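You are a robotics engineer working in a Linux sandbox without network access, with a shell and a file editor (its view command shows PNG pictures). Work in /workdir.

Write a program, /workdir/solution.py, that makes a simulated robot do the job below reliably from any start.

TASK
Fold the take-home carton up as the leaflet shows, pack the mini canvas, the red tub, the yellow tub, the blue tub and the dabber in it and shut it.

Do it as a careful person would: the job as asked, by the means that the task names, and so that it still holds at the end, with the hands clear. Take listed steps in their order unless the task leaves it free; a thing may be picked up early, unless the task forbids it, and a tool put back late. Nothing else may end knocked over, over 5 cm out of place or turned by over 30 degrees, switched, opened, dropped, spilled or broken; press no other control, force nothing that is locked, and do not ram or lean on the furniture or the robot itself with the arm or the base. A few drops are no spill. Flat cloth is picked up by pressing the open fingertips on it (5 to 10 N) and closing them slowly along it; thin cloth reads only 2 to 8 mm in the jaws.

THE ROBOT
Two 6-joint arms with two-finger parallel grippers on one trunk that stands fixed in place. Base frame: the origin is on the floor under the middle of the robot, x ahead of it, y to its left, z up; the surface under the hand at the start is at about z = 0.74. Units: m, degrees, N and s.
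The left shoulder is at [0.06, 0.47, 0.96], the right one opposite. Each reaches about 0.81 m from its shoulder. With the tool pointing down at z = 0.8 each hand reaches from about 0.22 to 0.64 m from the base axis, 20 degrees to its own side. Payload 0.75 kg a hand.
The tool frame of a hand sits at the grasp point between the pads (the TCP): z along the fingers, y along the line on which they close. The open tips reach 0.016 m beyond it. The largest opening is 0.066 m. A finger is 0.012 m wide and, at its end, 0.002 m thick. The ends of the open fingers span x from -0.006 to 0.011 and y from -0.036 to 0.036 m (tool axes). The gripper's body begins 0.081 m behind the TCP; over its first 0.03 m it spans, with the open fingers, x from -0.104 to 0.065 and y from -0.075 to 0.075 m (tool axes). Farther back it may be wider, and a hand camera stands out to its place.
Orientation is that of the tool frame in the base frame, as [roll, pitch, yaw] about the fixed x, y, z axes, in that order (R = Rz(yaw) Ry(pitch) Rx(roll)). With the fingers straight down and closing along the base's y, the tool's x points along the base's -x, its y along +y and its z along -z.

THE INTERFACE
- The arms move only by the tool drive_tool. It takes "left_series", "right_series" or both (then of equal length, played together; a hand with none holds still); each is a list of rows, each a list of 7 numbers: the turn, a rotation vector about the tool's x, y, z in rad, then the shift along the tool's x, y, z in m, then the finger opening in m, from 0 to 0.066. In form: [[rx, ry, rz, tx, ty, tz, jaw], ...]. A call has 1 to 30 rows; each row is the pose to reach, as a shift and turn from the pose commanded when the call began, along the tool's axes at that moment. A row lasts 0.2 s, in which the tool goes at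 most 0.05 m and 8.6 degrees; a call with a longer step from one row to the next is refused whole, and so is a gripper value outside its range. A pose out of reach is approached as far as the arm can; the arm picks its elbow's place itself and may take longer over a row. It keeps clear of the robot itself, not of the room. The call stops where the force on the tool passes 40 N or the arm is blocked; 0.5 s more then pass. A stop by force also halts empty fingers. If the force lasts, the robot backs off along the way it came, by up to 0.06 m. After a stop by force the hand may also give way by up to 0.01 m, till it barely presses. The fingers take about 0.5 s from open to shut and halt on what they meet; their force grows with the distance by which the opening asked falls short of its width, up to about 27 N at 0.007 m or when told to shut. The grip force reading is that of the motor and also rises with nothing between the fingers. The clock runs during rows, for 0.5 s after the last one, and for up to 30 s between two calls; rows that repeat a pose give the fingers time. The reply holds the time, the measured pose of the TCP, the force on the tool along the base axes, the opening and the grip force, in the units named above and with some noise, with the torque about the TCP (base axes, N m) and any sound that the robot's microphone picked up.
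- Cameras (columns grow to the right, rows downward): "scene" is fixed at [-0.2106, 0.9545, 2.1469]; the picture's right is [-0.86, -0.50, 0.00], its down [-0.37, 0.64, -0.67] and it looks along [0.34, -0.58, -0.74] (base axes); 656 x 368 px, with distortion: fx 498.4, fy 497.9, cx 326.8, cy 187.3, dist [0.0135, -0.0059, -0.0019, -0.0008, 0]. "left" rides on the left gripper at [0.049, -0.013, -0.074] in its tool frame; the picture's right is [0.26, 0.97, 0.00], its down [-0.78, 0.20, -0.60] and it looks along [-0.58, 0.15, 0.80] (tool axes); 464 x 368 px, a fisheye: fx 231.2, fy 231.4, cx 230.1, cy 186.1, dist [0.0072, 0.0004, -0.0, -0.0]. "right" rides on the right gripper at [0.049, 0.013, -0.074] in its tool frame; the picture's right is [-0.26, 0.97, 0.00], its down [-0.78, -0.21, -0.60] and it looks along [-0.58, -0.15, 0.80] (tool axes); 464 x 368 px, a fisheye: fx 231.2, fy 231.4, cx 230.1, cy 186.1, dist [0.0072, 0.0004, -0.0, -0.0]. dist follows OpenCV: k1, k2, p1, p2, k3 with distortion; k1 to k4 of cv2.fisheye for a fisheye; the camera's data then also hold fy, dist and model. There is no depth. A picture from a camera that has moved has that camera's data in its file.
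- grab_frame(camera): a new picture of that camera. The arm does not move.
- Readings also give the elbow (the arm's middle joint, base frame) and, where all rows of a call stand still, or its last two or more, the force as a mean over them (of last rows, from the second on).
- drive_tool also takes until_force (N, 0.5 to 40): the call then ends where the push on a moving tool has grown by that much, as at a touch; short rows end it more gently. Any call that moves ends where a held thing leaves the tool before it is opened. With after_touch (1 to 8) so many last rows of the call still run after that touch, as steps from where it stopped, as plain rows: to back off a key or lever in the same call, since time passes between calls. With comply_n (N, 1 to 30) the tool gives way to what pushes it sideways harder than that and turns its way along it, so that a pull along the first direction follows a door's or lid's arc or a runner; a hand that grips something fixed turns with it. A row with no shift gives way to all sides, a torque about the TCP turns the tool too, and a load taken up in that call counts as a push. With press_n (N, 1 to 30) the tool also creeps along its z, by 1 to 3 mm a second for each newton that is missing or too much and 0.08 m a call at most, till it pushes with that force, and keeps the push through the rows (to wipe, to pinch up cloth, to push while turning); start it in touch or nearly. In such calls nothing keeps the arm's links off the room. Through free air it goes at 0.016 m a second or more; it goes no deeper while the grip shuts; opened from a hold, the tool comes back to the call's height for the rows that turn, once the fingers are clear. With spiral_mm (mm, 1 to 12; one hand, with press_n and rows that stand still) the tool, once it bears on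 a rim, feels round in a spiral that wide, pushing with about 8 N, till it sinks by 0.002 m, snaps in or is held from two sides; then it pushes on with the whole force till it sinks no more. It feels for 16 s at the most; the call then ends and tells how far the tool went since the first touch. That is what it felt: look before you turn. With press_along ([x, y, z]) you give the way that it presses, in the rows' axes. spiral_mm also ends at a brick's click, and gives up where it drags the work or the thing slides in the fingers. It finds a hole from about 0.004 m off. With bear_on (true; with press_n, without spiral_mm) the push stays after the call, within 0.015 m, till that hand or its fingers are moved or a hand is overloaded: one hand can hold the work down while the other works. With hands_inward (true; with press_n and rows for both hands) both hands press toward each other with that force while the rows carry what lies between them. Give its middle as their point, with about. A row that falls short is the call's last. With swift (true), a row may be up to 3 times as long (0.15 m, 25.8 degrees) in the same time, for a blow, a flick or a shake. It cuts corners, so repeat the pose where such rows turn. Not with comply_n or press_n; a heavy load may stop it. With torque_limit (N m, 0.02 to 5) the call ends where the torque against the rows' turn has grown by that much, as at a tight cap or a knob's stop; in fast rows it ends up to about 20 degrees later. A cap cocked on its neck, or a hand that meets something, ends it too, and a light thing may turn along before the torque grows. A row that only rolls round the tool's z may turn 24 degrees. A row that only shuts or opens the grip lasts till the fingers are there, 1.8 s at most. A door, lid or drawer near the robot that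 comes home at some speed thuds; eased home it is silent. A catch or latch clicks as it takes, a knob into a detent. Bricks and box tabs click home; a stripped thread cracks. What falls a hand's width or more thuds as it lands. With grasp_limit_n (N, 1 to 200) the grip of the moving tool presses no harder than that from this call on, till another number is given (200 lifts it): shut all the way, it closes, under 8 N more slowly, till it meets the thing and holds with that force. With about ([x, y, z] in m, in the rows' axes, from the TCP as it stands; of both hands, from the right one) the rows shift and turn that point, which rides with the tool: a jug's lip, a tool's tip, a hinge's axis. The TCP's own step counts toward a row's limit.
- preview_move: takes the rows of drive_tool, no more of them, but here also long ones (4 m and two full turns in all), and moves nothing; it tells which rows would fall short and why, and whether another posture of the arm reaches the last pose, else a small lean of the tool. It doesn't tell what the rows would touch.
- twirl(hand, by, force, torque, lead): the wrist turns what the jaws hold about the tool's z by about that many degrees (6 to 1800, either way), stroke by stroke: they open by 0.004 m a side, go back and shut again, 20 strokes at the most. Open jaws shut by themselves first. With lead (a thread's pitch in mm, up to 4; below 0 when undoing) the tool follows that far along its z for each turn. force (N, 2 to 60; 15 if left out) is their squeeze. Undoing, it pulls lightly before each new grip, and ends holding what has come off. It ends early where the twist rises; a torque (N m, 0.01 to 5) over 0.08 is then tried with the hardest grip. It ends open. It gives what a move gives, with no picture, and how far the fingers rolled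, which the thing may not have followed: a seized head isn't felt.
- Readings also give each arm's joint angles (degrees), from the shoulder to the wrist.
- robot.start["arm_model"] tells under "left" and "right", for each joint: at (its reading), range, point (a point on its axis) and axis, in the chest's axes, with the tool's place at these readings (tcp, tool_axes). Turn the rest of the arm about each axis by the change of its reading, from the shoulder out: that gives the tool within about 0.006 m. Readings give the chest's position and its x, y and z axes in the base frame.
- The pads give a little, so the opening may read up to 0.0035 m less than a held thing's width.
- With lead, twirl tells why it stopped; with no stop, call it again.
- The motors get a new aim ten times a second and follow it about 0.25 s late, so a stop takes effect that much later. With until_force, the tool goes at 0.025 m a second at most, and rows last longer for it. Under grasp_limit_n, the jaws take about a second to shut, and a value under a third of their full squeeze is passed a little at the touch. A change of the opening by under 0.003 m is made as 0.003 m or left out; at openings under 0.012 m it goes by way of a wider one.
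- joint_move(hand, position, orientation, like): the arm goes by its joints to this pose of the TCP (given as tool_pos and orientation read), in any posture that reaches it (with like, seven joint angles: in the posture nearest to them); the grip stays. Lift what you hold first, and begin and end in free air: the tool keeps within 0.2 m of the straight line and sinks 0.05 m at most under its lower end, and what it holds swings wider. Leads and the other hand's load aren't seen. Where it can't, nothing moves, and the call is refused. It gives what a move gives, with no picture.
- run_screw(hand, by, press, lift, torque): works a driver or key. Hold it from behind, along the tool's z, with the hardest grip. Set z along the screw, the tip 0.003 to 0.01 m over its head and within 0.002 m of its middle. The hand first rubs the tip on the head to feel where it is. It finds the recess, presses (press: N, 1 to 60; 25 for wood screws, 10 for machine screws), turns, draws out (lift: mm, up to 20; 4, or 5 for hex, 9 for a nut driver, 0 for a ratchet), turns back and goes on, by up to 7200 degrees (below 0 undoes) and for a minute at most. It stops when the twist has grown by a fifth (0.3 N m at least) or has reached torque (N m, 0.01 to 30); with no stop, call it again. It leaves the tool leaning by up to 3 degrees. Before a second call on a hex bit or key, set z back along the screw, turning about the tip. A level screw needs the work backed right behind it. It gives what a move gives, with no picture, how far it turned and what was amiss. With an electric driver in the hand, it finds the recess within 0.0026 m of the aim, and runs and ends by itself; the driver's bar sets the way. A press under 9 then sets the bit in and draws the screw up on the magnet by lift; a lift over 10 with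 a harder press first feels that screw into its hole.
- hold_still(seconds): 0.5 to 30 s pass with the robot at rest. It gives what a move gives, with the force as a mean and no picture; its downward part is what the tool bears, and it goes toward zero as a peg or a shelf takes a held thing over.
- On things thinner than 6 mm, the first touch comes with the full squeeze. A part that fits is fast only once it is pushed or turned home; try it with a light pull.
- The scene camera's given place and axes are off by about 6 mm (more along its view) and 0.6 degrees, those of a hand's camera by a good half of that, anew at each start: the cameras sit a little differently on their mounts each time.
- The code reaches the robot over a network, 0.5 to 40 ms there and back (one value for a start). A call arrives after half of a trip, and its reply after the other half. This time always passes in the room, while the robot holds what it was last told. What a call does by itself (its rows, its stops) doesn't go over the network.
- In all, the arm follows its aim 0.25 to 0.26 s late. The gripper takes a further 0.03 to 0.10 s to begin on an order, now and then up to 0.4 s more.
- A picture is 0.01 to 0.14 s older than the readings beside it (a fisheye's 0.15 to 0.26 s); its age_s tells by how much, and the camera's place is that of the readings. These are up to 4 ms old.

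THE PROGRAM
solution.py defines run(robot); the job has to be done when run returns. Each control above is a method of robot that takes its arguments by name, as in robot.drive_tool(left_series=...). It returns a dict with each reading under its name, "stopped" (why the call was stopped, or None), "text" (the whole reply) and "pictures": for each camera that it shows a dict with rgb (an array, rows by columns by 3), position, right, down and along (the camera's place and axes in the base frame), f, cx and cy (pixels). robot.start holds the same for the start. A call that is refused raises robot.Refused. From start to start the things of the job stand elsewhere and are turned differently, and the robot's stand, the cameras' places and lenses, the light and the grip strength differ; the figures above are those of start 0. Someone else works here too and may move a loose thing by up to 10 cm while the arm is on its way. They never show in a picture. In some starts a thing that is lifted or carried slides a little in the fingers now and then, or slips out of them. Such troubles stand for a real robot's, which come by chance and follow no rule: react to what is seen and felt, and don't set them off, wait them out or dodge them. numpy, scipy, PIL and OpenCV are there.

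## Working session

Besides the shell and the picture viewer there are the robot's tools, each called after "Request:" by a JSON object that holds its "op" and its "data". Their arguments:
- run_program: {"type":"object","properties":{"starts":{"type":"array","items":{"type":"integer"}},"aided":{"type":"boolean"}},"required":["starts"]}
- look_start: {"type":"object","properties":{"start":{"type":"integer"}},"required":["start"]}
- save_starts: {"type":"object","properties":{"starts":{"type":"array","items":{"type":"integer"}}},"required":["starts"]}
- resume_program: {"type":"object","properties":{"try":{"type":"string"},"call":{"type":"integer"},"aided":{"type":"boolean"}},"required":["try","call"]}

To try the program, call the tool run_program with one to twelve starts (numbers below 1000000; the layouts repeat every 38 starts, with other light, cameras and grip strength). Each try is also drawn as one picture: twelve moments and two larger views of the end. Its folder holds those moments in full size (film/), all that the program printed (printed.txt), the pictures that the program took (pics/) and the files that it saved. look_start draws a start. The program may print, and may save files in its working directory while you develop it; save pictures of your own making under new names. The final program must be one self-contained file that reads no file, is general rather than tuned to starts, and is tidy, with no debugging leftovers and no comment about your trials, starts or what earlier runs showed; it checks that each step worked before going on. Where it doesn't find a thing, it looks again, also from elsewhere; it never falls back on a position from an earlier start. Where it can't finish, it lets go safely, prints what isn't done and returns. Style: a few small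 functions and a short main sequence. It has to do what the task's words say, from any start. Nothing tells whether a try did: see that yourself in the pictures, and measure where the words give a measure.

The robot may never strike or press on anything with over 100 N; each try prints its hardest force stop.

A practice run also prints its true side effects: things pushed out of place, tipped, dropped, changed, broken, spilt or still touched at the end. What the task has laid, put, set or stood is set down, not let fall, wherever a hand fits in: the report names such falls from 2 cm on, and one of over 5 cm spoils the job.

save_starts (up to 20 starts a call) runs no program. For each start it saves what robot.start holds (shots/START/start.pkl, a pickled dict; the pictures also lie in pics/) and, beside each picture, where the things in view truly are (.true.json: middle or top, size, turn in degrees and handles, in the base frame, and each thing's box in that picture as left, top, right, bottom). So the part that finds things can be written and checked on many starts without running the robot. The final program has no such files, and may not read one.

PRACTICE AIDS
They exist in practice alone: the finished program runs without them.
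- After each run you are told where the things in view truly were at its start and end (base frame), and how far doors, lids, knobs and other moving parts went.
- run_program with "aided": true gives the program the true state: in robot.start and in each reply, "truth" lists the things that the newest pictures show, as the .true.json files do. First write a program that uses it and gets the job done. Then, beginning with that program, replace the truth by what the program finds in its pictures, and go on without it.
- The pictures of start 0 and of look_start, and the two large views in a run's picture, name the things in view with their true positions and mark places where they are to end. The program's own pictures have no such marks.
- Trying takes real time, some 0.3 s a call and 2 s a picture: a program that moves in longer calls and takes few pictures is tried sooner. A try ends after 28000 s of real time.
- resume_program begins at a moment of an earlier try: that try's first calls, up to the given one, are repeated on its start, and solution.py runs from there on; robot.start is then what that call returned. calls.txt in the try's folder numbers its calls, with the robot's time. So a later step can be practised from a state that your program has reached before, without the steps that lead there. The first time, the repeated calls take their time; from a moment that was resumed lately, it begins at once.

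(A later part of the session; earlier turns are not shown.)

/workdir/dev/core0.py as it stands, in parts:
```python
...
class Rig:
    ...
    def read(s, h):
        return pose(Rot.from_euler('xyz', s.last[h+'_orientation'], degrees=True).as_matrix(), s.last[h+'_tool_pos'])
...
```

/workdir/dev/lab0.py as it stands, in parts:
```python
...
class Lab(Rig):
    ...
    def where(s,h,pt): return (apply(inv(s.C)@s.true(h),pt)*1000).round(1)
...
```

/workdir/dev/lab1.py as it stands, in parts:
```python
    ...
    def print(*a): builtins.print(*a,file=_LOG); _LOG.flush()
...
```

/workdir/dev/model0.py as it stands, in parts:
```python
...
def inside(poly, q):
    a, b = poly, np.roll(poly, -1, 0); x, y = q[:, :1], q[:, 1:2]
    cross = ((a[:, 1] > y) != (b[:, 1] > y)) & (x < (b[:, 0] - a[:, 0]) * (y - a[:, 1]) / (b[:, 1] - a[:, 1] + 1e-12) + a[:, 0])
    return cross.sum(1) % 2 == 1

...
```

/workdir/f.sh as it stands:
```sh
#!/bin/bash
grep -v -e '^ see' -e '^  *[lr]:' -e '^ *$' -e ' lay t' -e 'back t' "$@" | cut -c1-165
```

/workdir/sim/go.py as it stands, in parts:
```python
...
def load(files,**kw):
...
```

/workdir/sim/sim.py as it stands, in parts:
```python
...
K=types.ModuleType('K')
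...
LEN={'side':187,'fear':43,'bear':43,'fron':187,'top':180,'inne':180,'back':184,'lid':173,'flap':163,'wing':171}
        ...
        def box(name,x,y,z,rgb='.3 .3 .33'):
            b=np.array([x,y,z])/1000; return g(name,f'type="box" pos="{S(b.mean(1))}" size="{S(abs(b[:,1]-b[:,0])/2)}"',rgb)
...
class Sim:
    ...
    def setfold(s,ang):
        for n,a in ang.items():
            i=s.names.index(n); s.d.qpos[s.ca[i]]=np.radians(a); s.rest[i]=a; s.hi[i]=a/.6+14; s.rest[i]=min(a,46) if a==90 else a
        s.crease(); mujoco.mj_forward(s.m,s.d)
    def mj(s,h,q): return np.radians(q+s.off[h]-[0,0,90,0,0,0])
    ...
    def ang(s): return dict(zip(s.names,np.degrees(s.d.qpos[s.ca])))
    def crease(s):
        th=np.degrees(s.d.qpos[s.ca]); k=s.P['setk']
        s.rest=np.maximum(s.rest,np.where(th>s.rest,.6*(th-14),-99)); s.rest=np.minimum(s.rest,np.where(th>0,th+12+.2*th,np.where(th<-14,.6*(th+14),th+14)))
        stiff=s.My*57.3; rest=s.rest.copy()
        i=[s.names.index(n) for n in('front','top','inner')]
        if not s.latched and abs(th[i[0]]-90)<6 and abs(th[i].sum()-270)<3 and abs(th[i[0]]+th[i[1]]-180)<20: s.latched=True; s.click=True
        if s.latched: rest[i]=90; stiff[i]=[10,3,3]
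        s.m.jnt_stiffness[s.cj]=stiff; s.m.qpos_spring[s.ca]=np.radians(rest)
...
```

```bash
cd /workdir; cat scratch/lv.py; grep -il click runs/*/log.txt runs/*/printed.txt 2>/dev/null | head; ls runs/031_start10; python3 - <<'E'
import pickle
L=pickle.load(open('runs/031_start10/log.pkl','rb'))
print(len(L)); print([(i,l['tag'],l['cam']) for i,l in enumerate(L)][-16:])
E
ls -la --time-style=full-iso runs | tail -40
```

```text
#!/usr/bin/env python3
import sys,cv2,numpy as np,pickle,glob
# usage: lv.py run scale cols tags...
run,sc,cols=sys.argv[1],float(sys.argv[2]),int(sys.argv[3])
run=sorted(glob.glob(f'/workdir/runs/{run}*'))[-1]
L=pickle.load(open(run+'/log.pkl','rb'))
tags=sys.argv[4:]
ims=[]
for i,e in enumerate(L):
    if tags and e['tag'] not in tags and str(i) not in tags: continue
    im=e['pic']['rgb'][:,:,::-1].copy()
    if e['cam']!='scene': im=cv2.rotate(im,cv2.ROTATE_180)
    im=cv2.resize(im,None,fx=sc,fy=sc,interpolation=cv2.INTER_CUBIC if sc>=1 else cv2.INTER_AREA)
    cv2.putText(im,f"{i} {e['cam']} {e['tag']}",(4,14),0,0.5,(0,255,255),1)
    ims.append(im)
H=max(i.shape[0] for i in ims);W=max(i.shape[1] for i in ims)
ims=[np.pad(i,((0,H-i.shape[0]),(0,W-i.shape[1]),(0,0))) for i in ims]
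while len(ims)%cols: ims.append(np.zeros((H,W,3),np.uint8))
cv2.imwrite('/workdir/scratch/a.png',np.vstack([np.hstack(ims[i:i+cols]) for i in range(0,len(ims),cols)]))
calls.txt
film
film.png
log.pkl
log.txt
pics
printed.txt
solution.py
states.pkl
87
[(71, '', 'left'), (72, 'rocked', 'left'), (73, 'hold', 'left'), (74, 'front', 'right'), (75, '', 'right'), (76, '', 'right'), (77, '', 'right'), (78, '', 'right'), (79, '', 'right'), (80, '', 'right'), (81, '', 'right'), (82, '', 'right'), (83, '', 'right'), (84, '', 'right'), (85, '', 'right'), (86, 'rolled', 'right')]
drwxr-xr-x  4 agent agent 4096 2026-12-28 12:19:30.820655825 +0000 022_start15
drwxr-xr-x  4 agent agent 4096 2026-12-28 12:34:32.380615336 +0000 023_start11
drwxr-xr-x  4 agent agent 4096 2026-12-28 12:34:35.896615179 +0000 023_start15
drwxr-xr-x  4 agent agent 4096 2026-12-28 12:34:11.592616270 +0000 023_start18
drwxr-xr-x  4 agent agent 4096 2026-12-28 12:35:50.216611841 +0000 023_start19
drwxr-xr-x  4 agent agent 4096 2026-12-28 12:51:15.772570275 +0000 024_start11
drwxr-xr-x  4 agent agent 4096 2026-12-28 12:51:36.596569340 +0000 024_start15
drwxr-xr-x  4 agent agent 4096 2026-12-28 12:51:31.736569558 +0000 024_start18
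drwxr-xr-x  4 agent agent 4096 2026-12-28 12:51:17.828570183 +0000 024_start49
drwxr-xr-x  4 agent agent 4096 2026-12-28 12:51:43.592569026 +0000 024_start8
drwxr-xr-x  4 agent agent 4096 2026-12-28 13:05:20.476532341 +0000 025_start10
drwxr-xr-x  4 agent agent 4096 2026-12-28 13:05:04.520533057 +0000 025_start11
drwxr-xr-x  4 agent agent 4096 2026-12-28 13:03:32.016537211 +0000 025_start18
drwxr-xr-x  4 agent agent 4096 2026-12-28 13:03:32.192537203 +0000 025_start8
drwxr-xr-x  4 agent agent 4096 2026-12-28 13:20:46.928490735 +0000 026_start10
drwxr-xr-x  4 agent agent 4096 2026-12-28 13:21:14.492489497 +0000 026_start11
drwxr-xr-x  4 agent agent 4096 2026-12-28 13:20:49.720490609 +0000 026_start18
drwxr-xr-x  4 agent agent 4096 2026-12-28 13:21:25.980488981 +0000 026_start8
drwxr-xr-x  4 agent agent 4096 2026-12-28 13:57:08.256392774 +0000 027_start11
drwxr-xr-x  4 agent agent 4096 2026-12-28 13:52:10.700406137 +0000 027_start15
drwxr-xr-x  4 agent agent 4096 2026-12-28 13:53:46.440401837 +0000 027_start8
drwxr-xr-x  4 agent agent 4096 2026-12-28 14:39:35.104278398 +0000 028_start11
drwxr-xr-x  4 agent agent 4096 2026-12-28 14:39:30.960278584 +0000 028_start15
drwxr-xr-x  4 agent agent 4096 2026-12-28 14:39:26.788278771 +0000 028_start18
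drwxr-xr-x  4 agent agent 4096 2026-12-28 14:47:31.492257003 +0000 028_start8
drwxr-xr-x  4 agent agent 4096 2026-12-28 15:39:58.952115655 +0000 029_start10
drwxr-xr-x  4 agent agent 4096 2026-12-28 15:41:20.836111977 +0000 029_start11
drwxr-xr-x  4 agent agent 4096 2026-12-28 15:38:25.096119870 +0000 029_start14
drwxr-xr-x  4 agent agent 4096 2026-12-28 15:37:56.536121152 +0000 029_start15
drwxr-xr-x  4 agent agent 4096 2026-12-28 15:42:40.700108391 +0000 029_start18
drwxr-xr-x  4 agent agent 4096 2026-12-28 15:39:03.736118134 +0000 029_start8
drwxr-xr-x  4 agent agent 4096 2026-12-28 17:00:13.995899416 +0000 030_start11
drwxr-xr-x  4 agent agent 4096 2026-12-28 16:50:48.907924794 +0000 030_start15
drwxr-xr-x  4 agent agent 4096 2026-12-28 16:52:39.907919809 +0000 030_start18
drwxr-xr-x  4 agent agent 4096 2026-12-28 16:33:07.619972455 +0000 030_start8
drwxr-xr-x  4 agent agent 4096 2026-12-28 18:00:12.511737811 +0000 031_start1
drwxr-xr-x  4 agent agent 4096 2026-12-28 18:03:12.215729741 +0000 031_start10
drwxr-xr-x  4 agent agent 4096 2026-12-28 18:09:03.063713984 +0000 031_start15
drwxr-xr-x  4 agent agent 4096 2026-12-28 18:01:41.907733796 +0000 031_start18
drwxr-xr-x  4 agent agent 4096 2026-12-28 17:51:26.275761444 +0000 031_start8
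```

```bash
cd /workdir; cat sim/sim.py sim/go.py sim/states.py
```

```text
"""Local stand-in for the robot and the carton (development only)."""
import mujoco, numpy as np, cv2, copy, pickle
from scipy.spatial.transform import Rotation as Rot, Slerp
import types
K=types.ModuleType('K')
for f in ('core0','cam0','model0','kin0'): exec(open('/workdir/dev/'+f+'.py').read(),K.__dict__)
pose,inv,apply,rot,HANDS=K.pose,K.inv,K.apply,K.rot,K.HANDS
S=lambda a:' '.join('%.6g'%x for x in np.ravel(a))
def quat(R): return Rot.from_matrix(R).as_quat()[[3,0,1,2]]
NAME={'sideL':'left side','sideR':'right side','fearL':'left front ear','fearR':'right front ear','bearL':'left back ear','bearR':'right back ear','front':'front wall','top':'wall top','inner':'inner wall','back':'back wall','lid':'lid','flap':'lid flap','wingL':'left lid wing','wingR':'right lid wing'}
LEN={'side':187,'fear':43,'bear':43,'fron':187,'top':180,'inne':180,'back':184,'lid':173,'flap':163,'wing':171}
DEF=dict(mu_f=1.1,mu_t=.7,mu_c=.4,My=.0035,ear=4.3,limit=178,neg=-60,setk=.52,kp=[58,175,150,60,37,10.4],fr=[.2,2.6,1.3,.6,.25,.13],sag=.76,off=0.,edge=.28,C=(.40,-.08,0.),seed=0,items=None,boards=None)
LIM=np.array([[-175,175],[-104,70],[2,178],[-175,175],[-105,126],[-175,175]])
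def xml(P):
    A=[];B=[];act=[];eq=[];ex=[]
    for s,n in((1,'p'),(-1,'m')):
        v=[(x,s*y,z) for z,xs,ys in((16,(-1.2,8.6),(0,2.2)),(-60,(-27.5,24.5),(7,33))) for x in xs for y in ys]
        A.append(f'<mesh name="f{n}" vertex="{S(np.array(v)/1000)}"/>')
    for h in HANDS:
        ct,ca=(2,1|4|8) if h=='left' else (4,1|2|8)
        def g(name,body,rgb='.25 .25 .28',mu=.5): return f'<geom name="{h}:{name}" {body} contype="{ct}" conaffinity="{ca}" rgba="{rgb} 1" priority="2" friction="{mu} .002 .0001" mass="0"/>'
        def box(name,x,y,z,rgb='.3 .3 .33'):
            b=np.array([x,y,z])/1000; return g(name,f'type="box" pos="{S(b.mean(1))}" size="{S(abs(b[:,1]-b[:,0])/2)}"',rgb)
        I=lambda m,p='0 0 0',i=1e-3:f'<inertial pos="{p}" mass="{m}" diaginertia="{i} {i} {i}"/>'
        def J(i,ax): return f'<joint name="{h}{i}" axis="{ax}" damping="{P["kp"][i]*.1}" armature="{[.1,.395,.383,.14,.02,.01][i]}" frictionloss="{P["fr"][i]}" solreffriction=".004 1" solimpfriction=".99 .999 .001"/>'
        col='.45 .2 .2' if h=='right' else '.2 .25 .5'
        fing=''.join(f'<body name="{h}f{n}" gravcomp="1">{I(.05,i=1e-5)}<joint name="{h}f{n}" type="slide" axis="0 {s} 0" range="-.0005 .0331" armature=".2" damping="150"/>{g("finger"+n,f"""type="mesh" mesh="f{n}" """,col,P["mu_f"])}{box("root"+n,(-25,22),(s*7,s*30),(-81,-60))}</body>' for s,n in((1,'p'),(-1,'m')))
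        B.append(f'''<body pos="{S(K.SHOULDER[h])}" gravcomp="1">{I(.5)}{J(0,"0 0 1")}
<body gravcomp="1">{I(.8,".02 0 .2",.007)}{J(1,"0 1 0")}{g("upper",'type="capsule" size=".028" fromto="0 0 0 0 0 .3"')}
<body pos=".06 0 .3" gravcomp="1">{I(.3,".1 0 0")}{J(2,"0 1 0")}{g("fore",'type="capsule" size=".028" fromto="0 0 0 .3 0 0"')}
<body pos=".2 0 0" gravcomp="1">{I(.4,".05 0 0")}{J(3,"1 0 0")}
<body pos=".1 0 0" gravcomp="1">{I(.12,".04 0 0",1e-4)}{J(4,"0 1 0")}
<body gravcomp="1">{I(.6,".1 0 0")}{J(5,"1 0 0")}
<body name="{h}" pos="{K.HAND} 0 0" quat="{S(quat(K.TOOL))}">
{box("rail",(-20,20),(-75,75),(-103,-81))}{box("motor",(-35,15),(-16,16),(-140,-95))}{box("housing",(-104,-45),(-28,28),(-142,-98))}{box("fisheye",(20,65),(-28,28),(-99,-76),".1 .4 .1")}
{g("wrist",'type="capsule" size=".03" fromto="0 0 -.14 0 0 -.2"')}{fing}</body></body></body></body></body></body></body>''')
        act+= [f'<position joint="{h}{i}" kp="{P["kp"][i]}"/>' for i in range(6)]+[f'<position joint="{h}fp" kp="15400" forcelimited="true" forcerange="-54 54"/>']
        eq.append(f'<joint joint1="{h}fp" joint2="{h}fm" solref=".004 1" solimp=".999 .9999 .001"/>')
    def panel(n):
        par,hp,ax,o=K.PANELS[n]
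        if n=='inner': polys=[np.array([(-89.7,-151.5),(89.7,-151.5),(86.6,-196.1),(-86.6,-196.1)])/1000]
        else: polys=[o]
        t=f'<body name="{n}" '+(f'pos="{P["C"][0]} {P["C"][1]} .74" quat="{S(quat(rot([0,0,1],P["C"][2])))}"><freejoint name="base"/>' if par is None else
           f'><joint name="{n}" pos="{S(hp)}" axis="{S(ax)}" range="{P["neg"]} {100 if n in("top","inner") and P.get("stiff_top") else P["limit"]}" armature="3e-5" damping=".004" stiffness="1" frictionloss="{.012*LEN[n[:4]]/187}" solreflimit=".004 1" solimplimit=".99 .999 .001"/>')
        for k,o in enumerate(polys):
            A.append(f'<mesh name="{n}{k}" vertex="{S([(x,y,z) for x,y in o for z in (0,K.CARD)])}"/>')
            t+=f'<geom name="{n}" type="mesh" mesh="{n}{k}" density="170" contype="1" conaffinity="15" rgba=".95 .93 .88 1" friction="{P["mu_c"]} .002 .0001"/>'
        return t+''.join(panel(c) for c,p in K.PANELS.items() if p[0]==n)+'</body>'
    B.append(panel('base'))
    for a,b in(('front','inner'),('base','top')): ex.append(f'<exclude body1="{a}" body2="{b}"/>')
    for name,(x,y,yaw) in (P['items'] or {}).items():
        sh='type="cylinder" size=".018 .01"' if 'tub' in name else 'type="box" size=".035 .025 .008"' if 'canvas' in name else 'type="box" size=".045 .0085 .0085"'
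        B.append(f'<body name="{name}" pos="{x} {y} .7565" quat="{S(quat(rot([0,0,1],yaw)))}"><freejoint/><geom name="{name}" {sh} mass=".02" contype="1" conaffinity="15" rgba=".8 .5 .1 1" friction=".5"/></body>')
    W=''.join(f'<geom name="board{k}" type="box" size=".045 .12 .003" pos="{x} {y} .743" quat="{S(quat(rot([0,0,1],yaw)))}" contype="8" conaffinity="7" rgba=".5 .3 .15 1"/>' for k,(x,y,yaw) in enumerate(P['boards'] or []))
    return f'''<mujoco><option timestep=".002" cone="elliptic" impratio="10" integrator="implicitfast" noslip_iterations="0"><flag multiccd="enable"/></option>
<default><geom solref=".008 1" solimp=".995 .999 .0005" condim="3"/></default><asset>{"".join(A)}</asset><worldbody>
<geom name="table" type="box" pos="{P["edge"]+.5} 0 .72" size=".5 .8 .02" contype="8" conaffinity="7" priority="1" friction="{P["mu_t"]} .002 .0001" rgba=".5 .65 .58 1"/>
<geom name="platform" type="box" pos="0 0 .79" size=".18 .6 .04" contype="8" conaffinity="7" rgba=".35 .35 .35 1"/>{W}
{"".join(B)}</worldbody><contact>{"".join(ex)}</contact><equality>{"".join(eq)}</equality><actuator>{"".join(act)}</actuator></mujoco>'''
class Refused(Exception): pass
class Sim:
    Refused=Refused; is_sim=True
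    def __init__(s,**kw):
        s.P=P={**DEF,**kw}; s.m=m=mujoco.MjModel.from_xml_string(xml(P)); s.d=d=mujoco.MjData(m)
        s.rng=np.random.default_rng(P['seed'])
        s.off={h:s.rng.normal(size=6)*[.35,.35,.5,1.2,1.2,1.2]*P['off'] for h in HANDS}
        s.qa={h:m.joint(h+'0').qposadr[0] for h in HANDS}; s.va={h:m.joint(h+'0').dofadr[0] for h in HANDS}; s.ua={'left':0,'right':7}
        s.names=[n for n in K.PANELS if n!='base']; s.ca=np.array([m.joint(n).qposadr[0] for n in s.names]); s.cj=np.array([m.joint(n).id for n in s.names])
        s.My=np.array([P['My']*LEN[n[:4]]/187*(P['ear'] if 'ear' in n else 1) for n in s.names])
        s.hi=np.full(14,14.); s.rest=np.zeros(14); s.latched=False
        s.cmd={};s.q={};s.jaw={};s.limit={h:27. for h in HANDS}
        for h,p in(('left',[.33,.11,.98]),('right',[.40,-.23,.98])): s.place(h,pose(K.down(),p),.066)
        s.queue=[]; s.hits={}; s.frames=[]; s.watch=None; s.peak=0
        s.crease(); mujoco.mj_forward(m,d); s.wait(.1); s.start=s.reply(None)
    def place(s,h,T,jaw):
        q=K.solve(h,T)[0]; s.cmd[h]=T; s.q[h]=q; s.jaw[h]=jaw; a=s.qa[h]
        s.d.qpos[a:a+6]=s.mj(h,q); s.d.qpos[a+6:a+8]=jaw/2; s.d.ctrl[s.ua[h]:s.ua[h]+7]=[*s.mj(h,q),jaw/2]; s.queue=[]
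    def setfold(s,ang):
        for n,a in ang.items():
            i=s.names.index(n); s.d.qpos[s.ca[i]]=np.radians(a); s.rest[i]=a; s.hi[i]=a/.6+14; s.rest[i]=min(a,46) if a==90 else a
        s.crease(); mujoco.mj_forward(s.m,s.d)
    def mj(s,h,q): return np.radians(q+s.off[h]-[0,0,90,0,0,0])
    def joints(s,h): return np.degrees(s.d.qpos[s.qa[h]:s.qa[h]+6])-s.off[h]+[0,0,90,0,0,0]
    def ang(s): return dict(zip(s.names,np.degrees(s.d.qpos[s.ca])))
    def crease(s):
        th=np.degrees(s.d.qpos[s.ca]); k=s.P['setk']
        s.rest=np.maximum(s.rest,np.where(th>s.rest,.6*(th-14),-99)); s.rest=np.minimum(s.rest,np.where(th>0,th+12+.2*th,np.where(th<-14,.6*(th+14),th+14)))
        stiff=s.My*57.3; rest=s.rest.copy()
        i=[s.names.index(n) for n in('front','top','inner')]
        if not s.latched and abs(th[i[0]]-90)<6 and abs(th[i].sum()-270)<3 and abs(th[i[0]]+th[i[1]]-180)<20: s.latched=True; s.click=True
        if s.latched: rest[i]=90; stiff[i]=[10,3,3]
        s.m.jnt_stiffness[s.cj]=stiff; s.m.qpos_spring[s.ca]=np.radians(rest)
    def body(s,n): b=s.d.body(n); return pose(b.xmat.reshape(3,3),b.xpos)
    def wrench(s,h):
        q=s.joints(h); T,P,A=K.chain(h,q); J=np.vstack([np.cross(A,T[:3,3]-P).T,A.T]); u=s.ua[h]
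        tau=s.d.actuator_force[u:u+6]+s.d.qfrc_applied[s.va[h]:s.va[h]+6]*.5-np.array(s.P['kp'])*.1*s.d.qvel[s.va[h]:s.va[h]+6]
        W=np.diag([1,1,1,.02,.02,.02]); Jt=J.T@W
        return -W@np.linalg.solve(Jt.T@Jt+2e-3*np.eye(6),Jt.T@tau)
    def contacts(s):
        out={}; f=np.zeros(6)
        for i,c in enumerate(s.d.contact):
            mujoco.mj_contactForce(s.m,s.d,i,f); a,b=s.m.geom(c.geom1).name,s.m.geom(c.geom2).name
            F=c.frame.reshape(3,3).T@f[:3]
            if ':' in b and ':' not in a: a,b,F=b,a,-F
            out[a,b]=out.get((a,b),0)+F
        return out
    def touch(s):
        R=s.body('base')[:3,:3]
        return ' '.join(f'{a[0]+a[a.index(":"):] if ":" in a else a}>{b}{(R.T@F).round(0).astype(int).tolist()}'.replace(', ',',').replace('finger','') for (a,b),F in s.contacts().items() if np.linalg.norm(F)>.6 and 'table' not in (a,b) or (':' in a and np.linalg.norm(F)>.6))
    def tick(s):
        """0.02 s"""
        s.queue.append({h:np.r_[s.mj(h,s.q[h]),s.jaw[h]/2-(.004 if s.jaw[h]<=0 else 0)] for h in HANDS})
        if len(s.queue)>7:
            c=s.queue.pop(0)
            for h in HANDS:
                u=s.ua[h]; s.d.ctrl[u:u+7]=c[h]; s.m.actuator_forcerange[u+6]=[-2*s.limit[h]-.1,54]
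                s.d.qfrc_applied[s.va[h]+1]=s.P['sag']
        for k in range(2): s.crease(); mujoco.mj_step(s.m,s.d,5)
        s.n=getattr(s,'n',0)+1
        if s.n%5==0:
            for (a,b),F in s.contacts().items():
                if ':' in a and ('finger' not in a or ':' in b or b=='platform'): s.hits[a,b]=max(s.hits.get((a,b),0),round(np.linalg.norm(F),1))
            if s.watch: s.watch(s)
    def wait(s,t):
        for _ in range(round(t/.02)): s.tick()
    def truth(s):
        C=s.body('base'); out=[dict(name='take-home carton',centre=apply(C,[0,0,.0014]).round(3).tolist(),yaw=round(float(np.degrees(np.arctan2(C[1,0],C[0,0])))),tilt=round(float(np.degrees(np.arccos(min(1,C[2,2]))))))]
        return out+[dict(name='take-home carton '+NAME[n],now=round(float(a),1)) for n,a in s.ang().items()]
    def reply(s,stopped,text=''):
        r=dict(stopped=stopped,text=text,clock=round(s.d.time,2),pictures={},truth=s.truth())
        if getattr(s,'click',False): r['text']+='\nsound: a click'; s.click=False
        for h in HANDS:
            q=s.joints(h); T=K.chain(h,q)[0]; w=s.wrench(h); a=s.qa[h]; qq=q*([-1,1,1,-1,1,-1] if h=='left' else 1)
            r.update({h+'_tool_pos':T[:3,3].round(4).tolist(),h+'_orientation':Rot.from_matrix(T[:3,:3]).as_euler('xyz',degrees=True).round(1).tolist(),h+'_wrist_force':w[:3].round(1).tolist(),h+'_ft_torque':w[3:].round(2).tolist(),
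              h+'_finger_gap':round(max(0,s.d.qpos[a+6]+s.d.qpos[a+7]),4),h+'_grasp_force':round(max(0,-s.d.actuator_force[s.ua[h]+6]/2),1),h+'_joint angles':np.insert(qq,2,0).round(1).tolist()})
        return r
    def ik(s,h,T):
        q,L=K.solve(h,T,s.q[h]); bad=(q<LIM[:,0])|(q>LIM[:,1])
        if L>.604: return None,'too far'
        if bad.any(): return None,f'joint {bad.argmax()} at its end {q.round(0)}'
        if abs(q-s.q[h]).max()>25: return None,f'posture {s.q[h].round(0)} {q.round(0)}'
        return q,''
    def drive_tool(s,left_series=None,right_series=None,until_force=None,grasp_limit_n=None,swift=False,**kw):
        assert not kw,kw
        ser={h:np.array(x) for h,x in(('left',left_series),('right',right_series)) if x is not None}; n=len(next(iter(ser.values())))
        if not 1<=n<=30 or any(len(x)!=n for x in ser.values()): raise Refused('rows')
        path={h:[s.cmd[h]]+[s.cmd[h]@pose(Rot.from_rotvec(r[:3]).as_matrix(),r[3:6]) for r in x] for h,x in ser.items()}
        k=3 if swift else 1
        for h,P in path.items():
            if (ser[h][:,6]<0).any() or (ser[h][:,6]>.066).any(): raise Refused('jaw')
            for a,b in zip(P,P[1:]):
                D=inv(a)@b; rv=np.degrees(Rot.from_matrix(D[:3,:3]).as_rotvec())
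                if np.linalg.norm(D[:3,3])>.05*k or np.linalg.norm(rv)>(24 if np.linalg.norm(rv[:2])<.01 else 8.6*k): raise Refused(f'long step {D[:3,3]} {rv}')
            if grasp_limit_n: s.limit[h]=min(27.,grasp_limit_n)
        F0={h:s.wrench(h)[:3] for h in ser}; stopped=None; text=''
        for i in range(n):
            D={h:inv(P[i])@P[i+1] for h,P in path.items()}; steps=10
            if until_force: steps=max(10,int(max(np.linalg.norm(x[:3,3]) for x in D.values())/.025/.02))
            j0=dict(s.jaw); rv={h:Rot.from_matrix(x[:3,:3]).as_rotvec() for h,x in D.items()}
            for t in np.arange(1,steps+1)/steps:
                for h in ser:
                    T=path[h][i]@pose(Rot.from_rotvec(rv[h]*t).as_matrix(),D[h][:3,3]*t); q,why=s.ik(h,T)
                    if q is None:
                        text=text or f'{h} hand out of reach: row {i+1} {why}'
                        q=s.q[h]+np.clip(np.clip(K.solve(h,T,s.q[h])[0],LIM[:,0],LIM[:,1])-s.q[h],-3,3)
                    s.q[h]=q; s.cmd[h]=T; s.jaw[h]=ser[h][i,6]
                s.tick()
                if s.n%2==0:
                    for h in ser:
                        F=s.wrench(h)[:3]; d=path[h][i+1][:3,3]-path[h][i][:3,3]; s.peak=max(s.peak,np.linalg.norm(F))
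                        if np.linalg.norm(F)>40 and np.linalg.norm(F)>np.linalg.norm(F0[h]): stopped='force'
                        if until_force and np.linalg.norm(d)>1e-6 and -(F-F0[h])@d/np.linalg.norm(d)>until_force: stopped='touch'
                if stopped: break
            if stopped: break
            if all(np.allclose(x,np.eye(4),atol=1e-7) for x in D.values()) and any(j0[h]!=s.jaw[h] for h in ser): s.wait(.4)
        if stopped:
            for h in ser: s.q[h]=s.joints(h); s.cmd[h]=K.chain(h,s.q[h])[0]
        s.wait(.5); return s.reply(stopped,text)
    def hold_still(s,seconds): s.wait(seconds); return s.reply(None)
    def picture(s,h):
        if not hasattr(Sim,'PIC'):
            Sim.PIC=pickle.load(open('/workdir/shots/3/start.pkl','rb'))['pictures']; x,y=np.meshgrid(np.arange(464),np.arange(368))
            Sim.RAY={k:K.Cam(Sim.PIC[k]).ray(np.c_[x.ravel(),y.ravel()]) for k in HANDS}
        sg=1 if h=='left' else -1
        M=pose(Rot.from_matrix(np.array([[.26*sg,.97,0],[-.78,.205*sg,-.6],[-.58,.15*sg,.8]]).T).as_matrix(),[.049,-.013*sg,-.074])
        E=s.body(h)@M; rays=Sim.RAY[h]@E[:3,:3].T; gid,dist,nrm=s.cast(E[:3,3],rays,(h+':fisheye',h+':rail','platform'))
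        im=s.m.geom_rgba[gid,:3].copy(); im[gid<0]=.6
        for i in np.unique(gid[gid>=0]):
            n=s.m.geom(i).name; j=np.flatnonzero(gid==i)
            if ':' in n: im[j]=.17
            if n in K.PANELS:
                F=s.body(n); p=apply(inv(F),E[:3,3]+rays[j]*dist[j,None]); im[j[abs(nrm[j]@F[:3,2])<.5]]=[.4,.3,.2]
                if n=='base':
                    for o in K.SLOTS: im[j[K.inside(o,p[:,:2])]]=[.3,.38,.35]
                else:
                    _,hp,ax,_=K.PANELS[n]; im[j[abs((p-hp)@np.cross(ax,[0,0,1]))<.001]]*=.88
        im=(im*(.6+.38*abs(nrm@K.unit([.3,.2,.9])))[:,None]).reshape(368,464,3)*255
        im=(cv2.GaussianBlur(im,(0,0),.8)+s.rng.normal(size=im.shape)*2).clip(0,255).astype(np.uint8)
        E=K.chain(h,s.joints(h))[0]@M
        return dict(Sim.PIC[h],rgb=im,position=E[:3,3],right=E[:3,0],down=E[:3,1],along=E[:3,2])
    def grab_frame(s,camera): return dict(s.reply(None),pictures={camera:s.picture(camera)})
    def state(s):
        keep={k:copy.deepcopy(v) for k,v in s.__dict__.items() if k not in('m','d','watch','frames')}
        return keep,s.d.qpos.copy(),s.d.qvel.copy(),s.d.ctrl.copy(),s.d.time
    def restore(s,st):
        s.__dict__.update(copy.deepcopy(st[0])); s.d.qpos[:],s.d.qvel[:],s.d.ctrl[:],s.d.time=st[1:]; s.crease(); mujoco.mj_forward(s.m,s.d)
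    def hulls(s):
        from scipy.spatial import ConvexHull
        H=[]; ring=np.c_[np.cos(np.arange(12)*np.pi/6),np.sin(np.arange(12)*np.pi/6)]
        for i in range(s.m.ngeom):
            t,z=s.m.geom_type[i],s.m.geom_size[i]
            if t==7: k=s.m.geom_dataid[i]; v=s.m.mesh_vert[s.m.mesh_vertadr[k]:][:s.m.mesh_vertnum[k]]
            elif t==6: v=np.array([(a,b,c) for a in(-1,1) for b in(-1,1) for c in(-1,1)])*z
            else: v=np.array([(*(r*z[0]*k),e*(z[1]+(z[0]*l if t==3 else 0))) for r in ring for e in(-1,1) for k,l in(((1,0),(.6,.8)) if t==3 else((1,0),))])
            H.append(np.unique(ConvexHull(v).equations.round(6),axis=0))
        return H
    def cast(s,eye,rays,hide=('platform',)):
        if not hasattr(Sim,'H') or len(Sim.H)!=s.m.ngeom: Sim.H=s.hulls()
        n=len(rays); gid=np.full(n,-1); dist=np.full(n,9.); nrm=np.zeros((n,3))
        for i,E in enumerate(Sim.H):
            if any(k in s.m.geom(i).name for k in hide): continue
            c=s.d.geom_xpos[i]-eye; R=s.d.geom_xmat[i].reshape(3,3); b=rays@c
            j=np.flatnonzero(c@c-b*b<s.m.geom_rbound[i]**2); N=E[:,:3]@R.T
            den=rays[j]@N.T; den[den==0]=1e-12; t=(N@c-E[:,3])/den
            tin=np.where(den<0,t,-9); k=tin.argmax(1); tin=tin.max(1); ok=(tin<np.where(den>0,t,9).min(1))&(tin>0)&(tin<dist[j])
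            j=j[ok]; gid[j]=i; dist[j]=tin[ok]; nrm[j]=N[k[ok]]
        return gid,dist,nrm
    def view(s,az=200,el=30,at=(0,0,30),width=.5,size=(320,240),tag=''):
        C=s.body('base'); c=C[:3,3]+np.array(at)/1000; d=-rot([0,0,1],az)@rot([0,1,0],-el)@[1,0,0]
        r=K.unit(np.cross(d,[0,0,1])); dn=np.cross(d,r); W,H=size; D=1.2
        x,y=np.meshgrid(np.arange(W)-W/2,np.arange(H)-H/2); rays=d*D+(x[...,None]*r+y[...,None]*dn)*width/W
        rays=(rays/np.linalg.norm(rays,axis=-1,keepdims=True)).reshape(-1,3)
        gid,dist,nrm=s.cast(c-d*D,rays,('platform','upper'))
        im=(s.m.geom_rgba[gid,:3]*(.55+.3*abs(nrm@K.unit([.3,.5,.8]))+.25*abs(nrm@d))[:,None]).clip(0,1); im[gid<0]=.85
        im=im.reshape(H,W,3); G=gid.reshape(H,W); e=(G!=np.roll(G,1,0))|(G!=np.roll(G,1,1)); im[e]*=.55
        im=np.ascontiguousarray((im[...,::-1]*255).astype(np.uint8)); cv2.putText(im,tag,(3,12),0,.42,(0,0,200),1)
        s.frames.append(im); return im
    def sheet(s,cols=4,fn='/workdir/scratch/a.png'):
        ims=list(s.frames)
        while len(ims)%cols: ims.append(ims[0]*0)
        cv2.imwrite(fn,np.vstack([np.hstack(ims[i:i+cols]) for i in range(0,len(ims),cols)]))
if __name__=='__main__':
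    import time; t=time.time(); s=Sim(); print(time.time()-t, s.m.body_subtreemass[s.m.body('base').id]); t=time.time(); s.wait(2); print(time.time()-t)
    print(s.reply(None)); t=time.time(); s.view(width=.9); s.setfold({n:90 for n in s.names if n not in('lid',)}); s.view(az=-60,width=.9); print(time.time()-t); s.wait(1); print(s.ang(),s.touch()); s.view(az=-60); s.sheet(3)
"""python3 sim/go.py file.py ['kw=..'] : runs main() of dev/file in the local model"""
import sys,time as _t; sys.path.insert(0,'/workdir/sim')
from sim import *
from states import *
PARTS=('geo1','cam0','model0','kin0','track0','rig1')
def load(files,**kw):
    ns={}; fold=kw.pop('fold',None); opts=kw.pop('opts',{})
    s=Sim(**kw)
    if fold: s.setfold(fold); s.wait(.1)
    s.start=s.reply(None); s.start['pictures']={h:s.picture(h) for h in HANDS}; ns['SIM']=s; ns['OPT']=opts
    for f in [*PARTS,'lab1',*files]:
        fn='/workdir/dev/'+f.replace('.py','')+'.py'; exec(compile(open(fn).read(),fn,'exec'),ns)
    class T:
        sleep=staticmethod(s.wait)
    ns['time']=T
    return s,ns
if __name__=='__main__':
    kw=eval('dict(%s)'%(sys.argv[2] if len(sys.argv)>2 else '')); cols=kw.pop('cols',4); t=_t.time()
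    s,ns=load(sys.argv[1].split(','),**kw); ns['run'](s)
    if s.frames: s.sheet(cols)
    print('wall',round(_t.time()-t,1),'peak',round(s.peak))
EARS=dict(sideL=75,sideR=75,fearL=98,fearR=98,bearL=98,bearR=98)
EARS2=dict(sideL=66,sideR=66,fearL=85,fearR=85,bearL=85,bearR=85)
def E(S,e=85,**k): return dict(sideL=S,sideR=S,fearL=e,fearR=e,bearL=e,bearR=e,**k)
def TRAY(**k): return dict(sideL=89,sideR=89,fearL=89,fearR=89,bearL=89,bearR=89,front=90,top=90,inner=90,**k)
```

```bash
cd /workdir; python3 scratch/lv.py 031_start10 1 3 78 80 82 83 84 85; cat runs/031_start10/calls.txt | tail -5 | cut -c1-200; ls runs/031_start10/film
```

```text
322 345.9 s grab_frame
323 347.1 s drive_tool
324 347.1 s grab_frame
325 347.4 s grab_frame
326 349.1 s drive_tool
00_0s.png
01_23s.png
02_40s.png
03_65s.png
04_89s.png
05_107s.png
06_136s.png
07_161s.png
08_201s.png
09_251s.png
10_298s.png
11_349s.png
```

View /workdir/scratch/a.png

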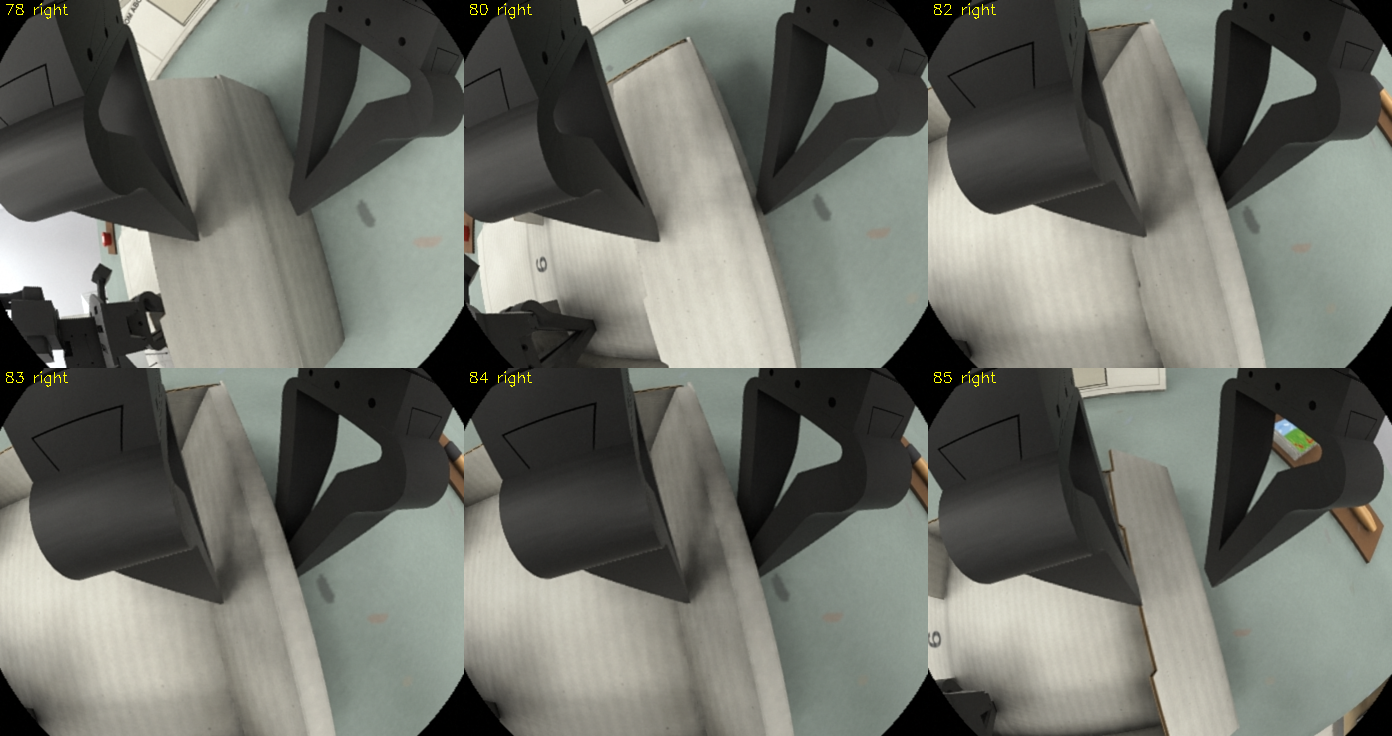

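```bash
cd /workdir; python3 - <<'E'
import re
s=open('sim/sim.py').read()
s=s.replace("DEF=dict(mu_f=1.1,mu_t=.7,mu_c=.4,My=.0035,ear=4.3,limit=178,neg=-60,","DEF=dict(mu_f=.9,mu_t=.45,mu_c=.5,M0=.15,ear=1,limit=172,neg=-100,lid_latch=0,")
s=s.replace("""        if n=='inner': polys=[np.array([(-89.7,-151.5),(89.7,-151.5),(86.6,-196.1),(-86.6,-196.1)])/1000]
""","""        box=lambda a,b,c,d:np.array([(a,c),(b,c),(b,d),(a,d)])/1000
        if n=='inner': polys=[np.array([(-89.7,-151.5),(89.7,-151.5),(86.6,-196.1),(-86.6,-196.1)])/1000]+[np.array([(k*32.5,-196),(k*35,-200.9),(k*66,-200.9),(k*68.5,-196)])/1000 for k in(-1,1)]
        elif n=='base': polys=[box(-91.5,91.5,-87.3,96.5),box(-91.5,91.5,-96.5,-92.1),box(-32,32,-92.1,-87.3),box(-91.5,-69.5,-92.1,-87.3),box(69.5,91.5,-92.1,-87.3)]
""")
s=s.replace("""t+=f'<geom name="{n}" type""","""t+=f'<geom name="{n}{"."*k}" type""")
s=s.replace("s.My=np.array([P['My']*LEN","s.My=np.array([P['M0']*LEN")
s=s.replace("s.hi=np.full(14,14.); s.rest","s.hi=np.full(14,14.); s.lo=np.full(14,-14.); s.rest")
old=s[s.index("    def setfold"):s.index("    def mj(")]
s=s.replace(old,'''    def setfold(s,ang):
        for n,a in ang.items():
            i=s.names.index(n); s.d.qpos[s.ca[i]]=np.radians(a); s.rest[i]=min(a,46) if a==90 else a
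            if a>0: s.hi[i]=s.rest[i]/.6+14
            else: s.lo[i]=a/.6-14
        s.crease(); mujoco.mj_forward(s.m,s.d)
''')
old=s[s.index("    def crease"):s.index("        i=[s.names.index(n) for n in('front'")]
s=s.replace(old,'''    def crease(s):
        th=np.degrees(s.d.qpos[s.ca]); s.hi=np.maximum(s.hi,th); s.lo=np.minimum(s.lo,th)
        up=.6*(th-14); dn=.6*(th+14)
        s.rest=np.where(th>s.rest,np.maximum(s.rest,np.where(th>14,up,th-14)),np.minimum(s.rest,np.where(th<-14,dn,th+28-14*(th<0))))
        span=np.where(th>s.rest,np.maximum(14,np.maximum(th-s.rest,np.where(s.rest>0,s.rest/.6+14-s.rest,14))),np.maximum(14,np.maximum(s.rest-th,np.where(s.rest<0,-s.rest/.6+14+s.rest,28))))
        stiff=s.My/np.radians(span); rest=s.rest.copy()
''')
s=s.replace("abs(th[i[0]]+th[i[1]]-180)<20","th[i[0]]+th[i[1]]>170")
s=s.replace("""            if n in K.PANELS:
                F""","""            n=n.rstrip('.')
            if n in K.PANELS:
                F""")
s=s.replace("""                if n=='base':
                    for o in K.SLOTS: im[j[K.inside(o,p[:,:2])]]=[.3,.38,.35]
                else:""","""                if n!='base':""")
s=s.replace("a,b=s.m.geom(c.geom1).name,s.m.geom(c.geom2).name","a,b=s.m.geom(c.geom1).name.rstrip('.'),s.m.geom(c.geom2).name.rstrip('.')")
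open('sim/sim.py','w').write(s)
E
cat >> sim/states.py <<'E'
def PRE(**k): return dict(sideL=88,sideR=89,fearL=85,fearR=86,bearL=85,bearR=85,front=14,**k)
E
python3 sim/go.py act6,h2 "C=(.41,-.07,3),off=1,edge=.26,cols=6,fold=PRE(),opts=dict(fixed=1,upto='front',view=dict(az=0,el=5,at=(0,-90,40),width=.2,size=(220,180)))" | ./f.sh
```

```text
 stance front left along -20 lean 0 tilt 15 side -1 score 12.6
 stance front right along 0 lean -18 tilt 0 side -1 score 2.2
 stance front left along -40 lean 0 tilt 15 side 1 score 10.4
  bears 15.0 reads [-5.  9. 25.]
#11 over t=10.9 | r [-5 -179  44] e[0 -5 -0] F[-1 -2 -6] gap 0.0/16 | hold 25 | front=27 top=6 inner=5 sideL=88 fearL=85 bearL=85 sideR=89 fearR=86 bearR=85 | [0.41,
#13 over t=12.0 | r [-2 -125  80] e[3 1 3] F[-3 -5 4] gap 0.0/17 | hold 24 | front=68 fearL=87 fearR=88 | [0.41, -0.07, 0.741] 3 0
#15 over t=12.9 | r [-7 -111  56] e[-1 3 -1] F[1 -2 6] gap 43.7/0 | hold 24 | front=90 fearL=90 fearR=90 | [0.41, -0.07, 0.741] 3 0
#17 over t=13.8 | r [-7 -100  54] e[-2 -8 -7] F[-5 -10  5] gap 42.7/0 | hold 24 | top=20 inner=10 | [0.41, -0.07, 0.742] 3 0
#19 over t=14.9 | r [-5 -81 57] e[-0 3 3] F[-1 -5 -2] gap 50.9/2 | hold 23 | top=45 inner=12 | [0.41, -0.068, 0.741] 3 0
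#21 over t=16.2 | r [-5 -78 49] e[-0 3 5] F[-4 -8 10] gap 45.8/1 | hold 23 | top=70 | [0.41, -0.068, 0.741] 3 0
#23 over t=17.5 | r [-5 -80 35] e[0 3 2] F[-3 -7 14] gap 36.5/1 | hold 23 | top=93 inner=24 sideL=90 | [0.41, -0.068, 0.741] 3 0
#25 over t=18.4 | r [-5 -85 29] e[0 3 9] F[-4 -7 17] gap 25.6/4 | hold 23 | inner=49 | [0.41, -0.068, 0.741] 3 0
#27 over t=19.1 | r [-4 -88 26] e[1 4 15] F[-0 -4 23] gap 19.2/10 | hold 23 | inner=64 | [0.41, -0.068, 0.741] 3 0
#29 pinch t=20.0 | r [-4 -90 26] e[0 6 2] F[5 2 -6] gap 17.7/16 | hold 23 | front=88 top=91 inner=71 | [0.41, -0.068, 0.741] 3 0
#32 rolled t=21.3 | r [-2 -98 79] e[2 -3 0] F[0 0 -6] gap 30.0/0 | | [0.409, -0.068, 0.741] 3 0
== mark 33 front
Traceback (most recent call last):
  File "/workdir/dev/lab1.py", line 89, in run
    try: main(g)
         ~~~~^^^
  File "/workdir/dev/h2.py", line 27, in main
    do('front',lambda:A('inner')>75,lambda:roll_front(g,'right'),None,1)
    ~~^^^^^^^^^^^^^^^^^^^^^^^^^^^^^^^^^^^^^^^^^^^^^^^^^^^^^^^^^^^^^^^^^^
  File "/workdir/dev/h2.py", line 12, in do
    assert done(),tag
           ~~~~^^
AssertionError: front
== mark 33 end
wall 15.6 peak 25
```

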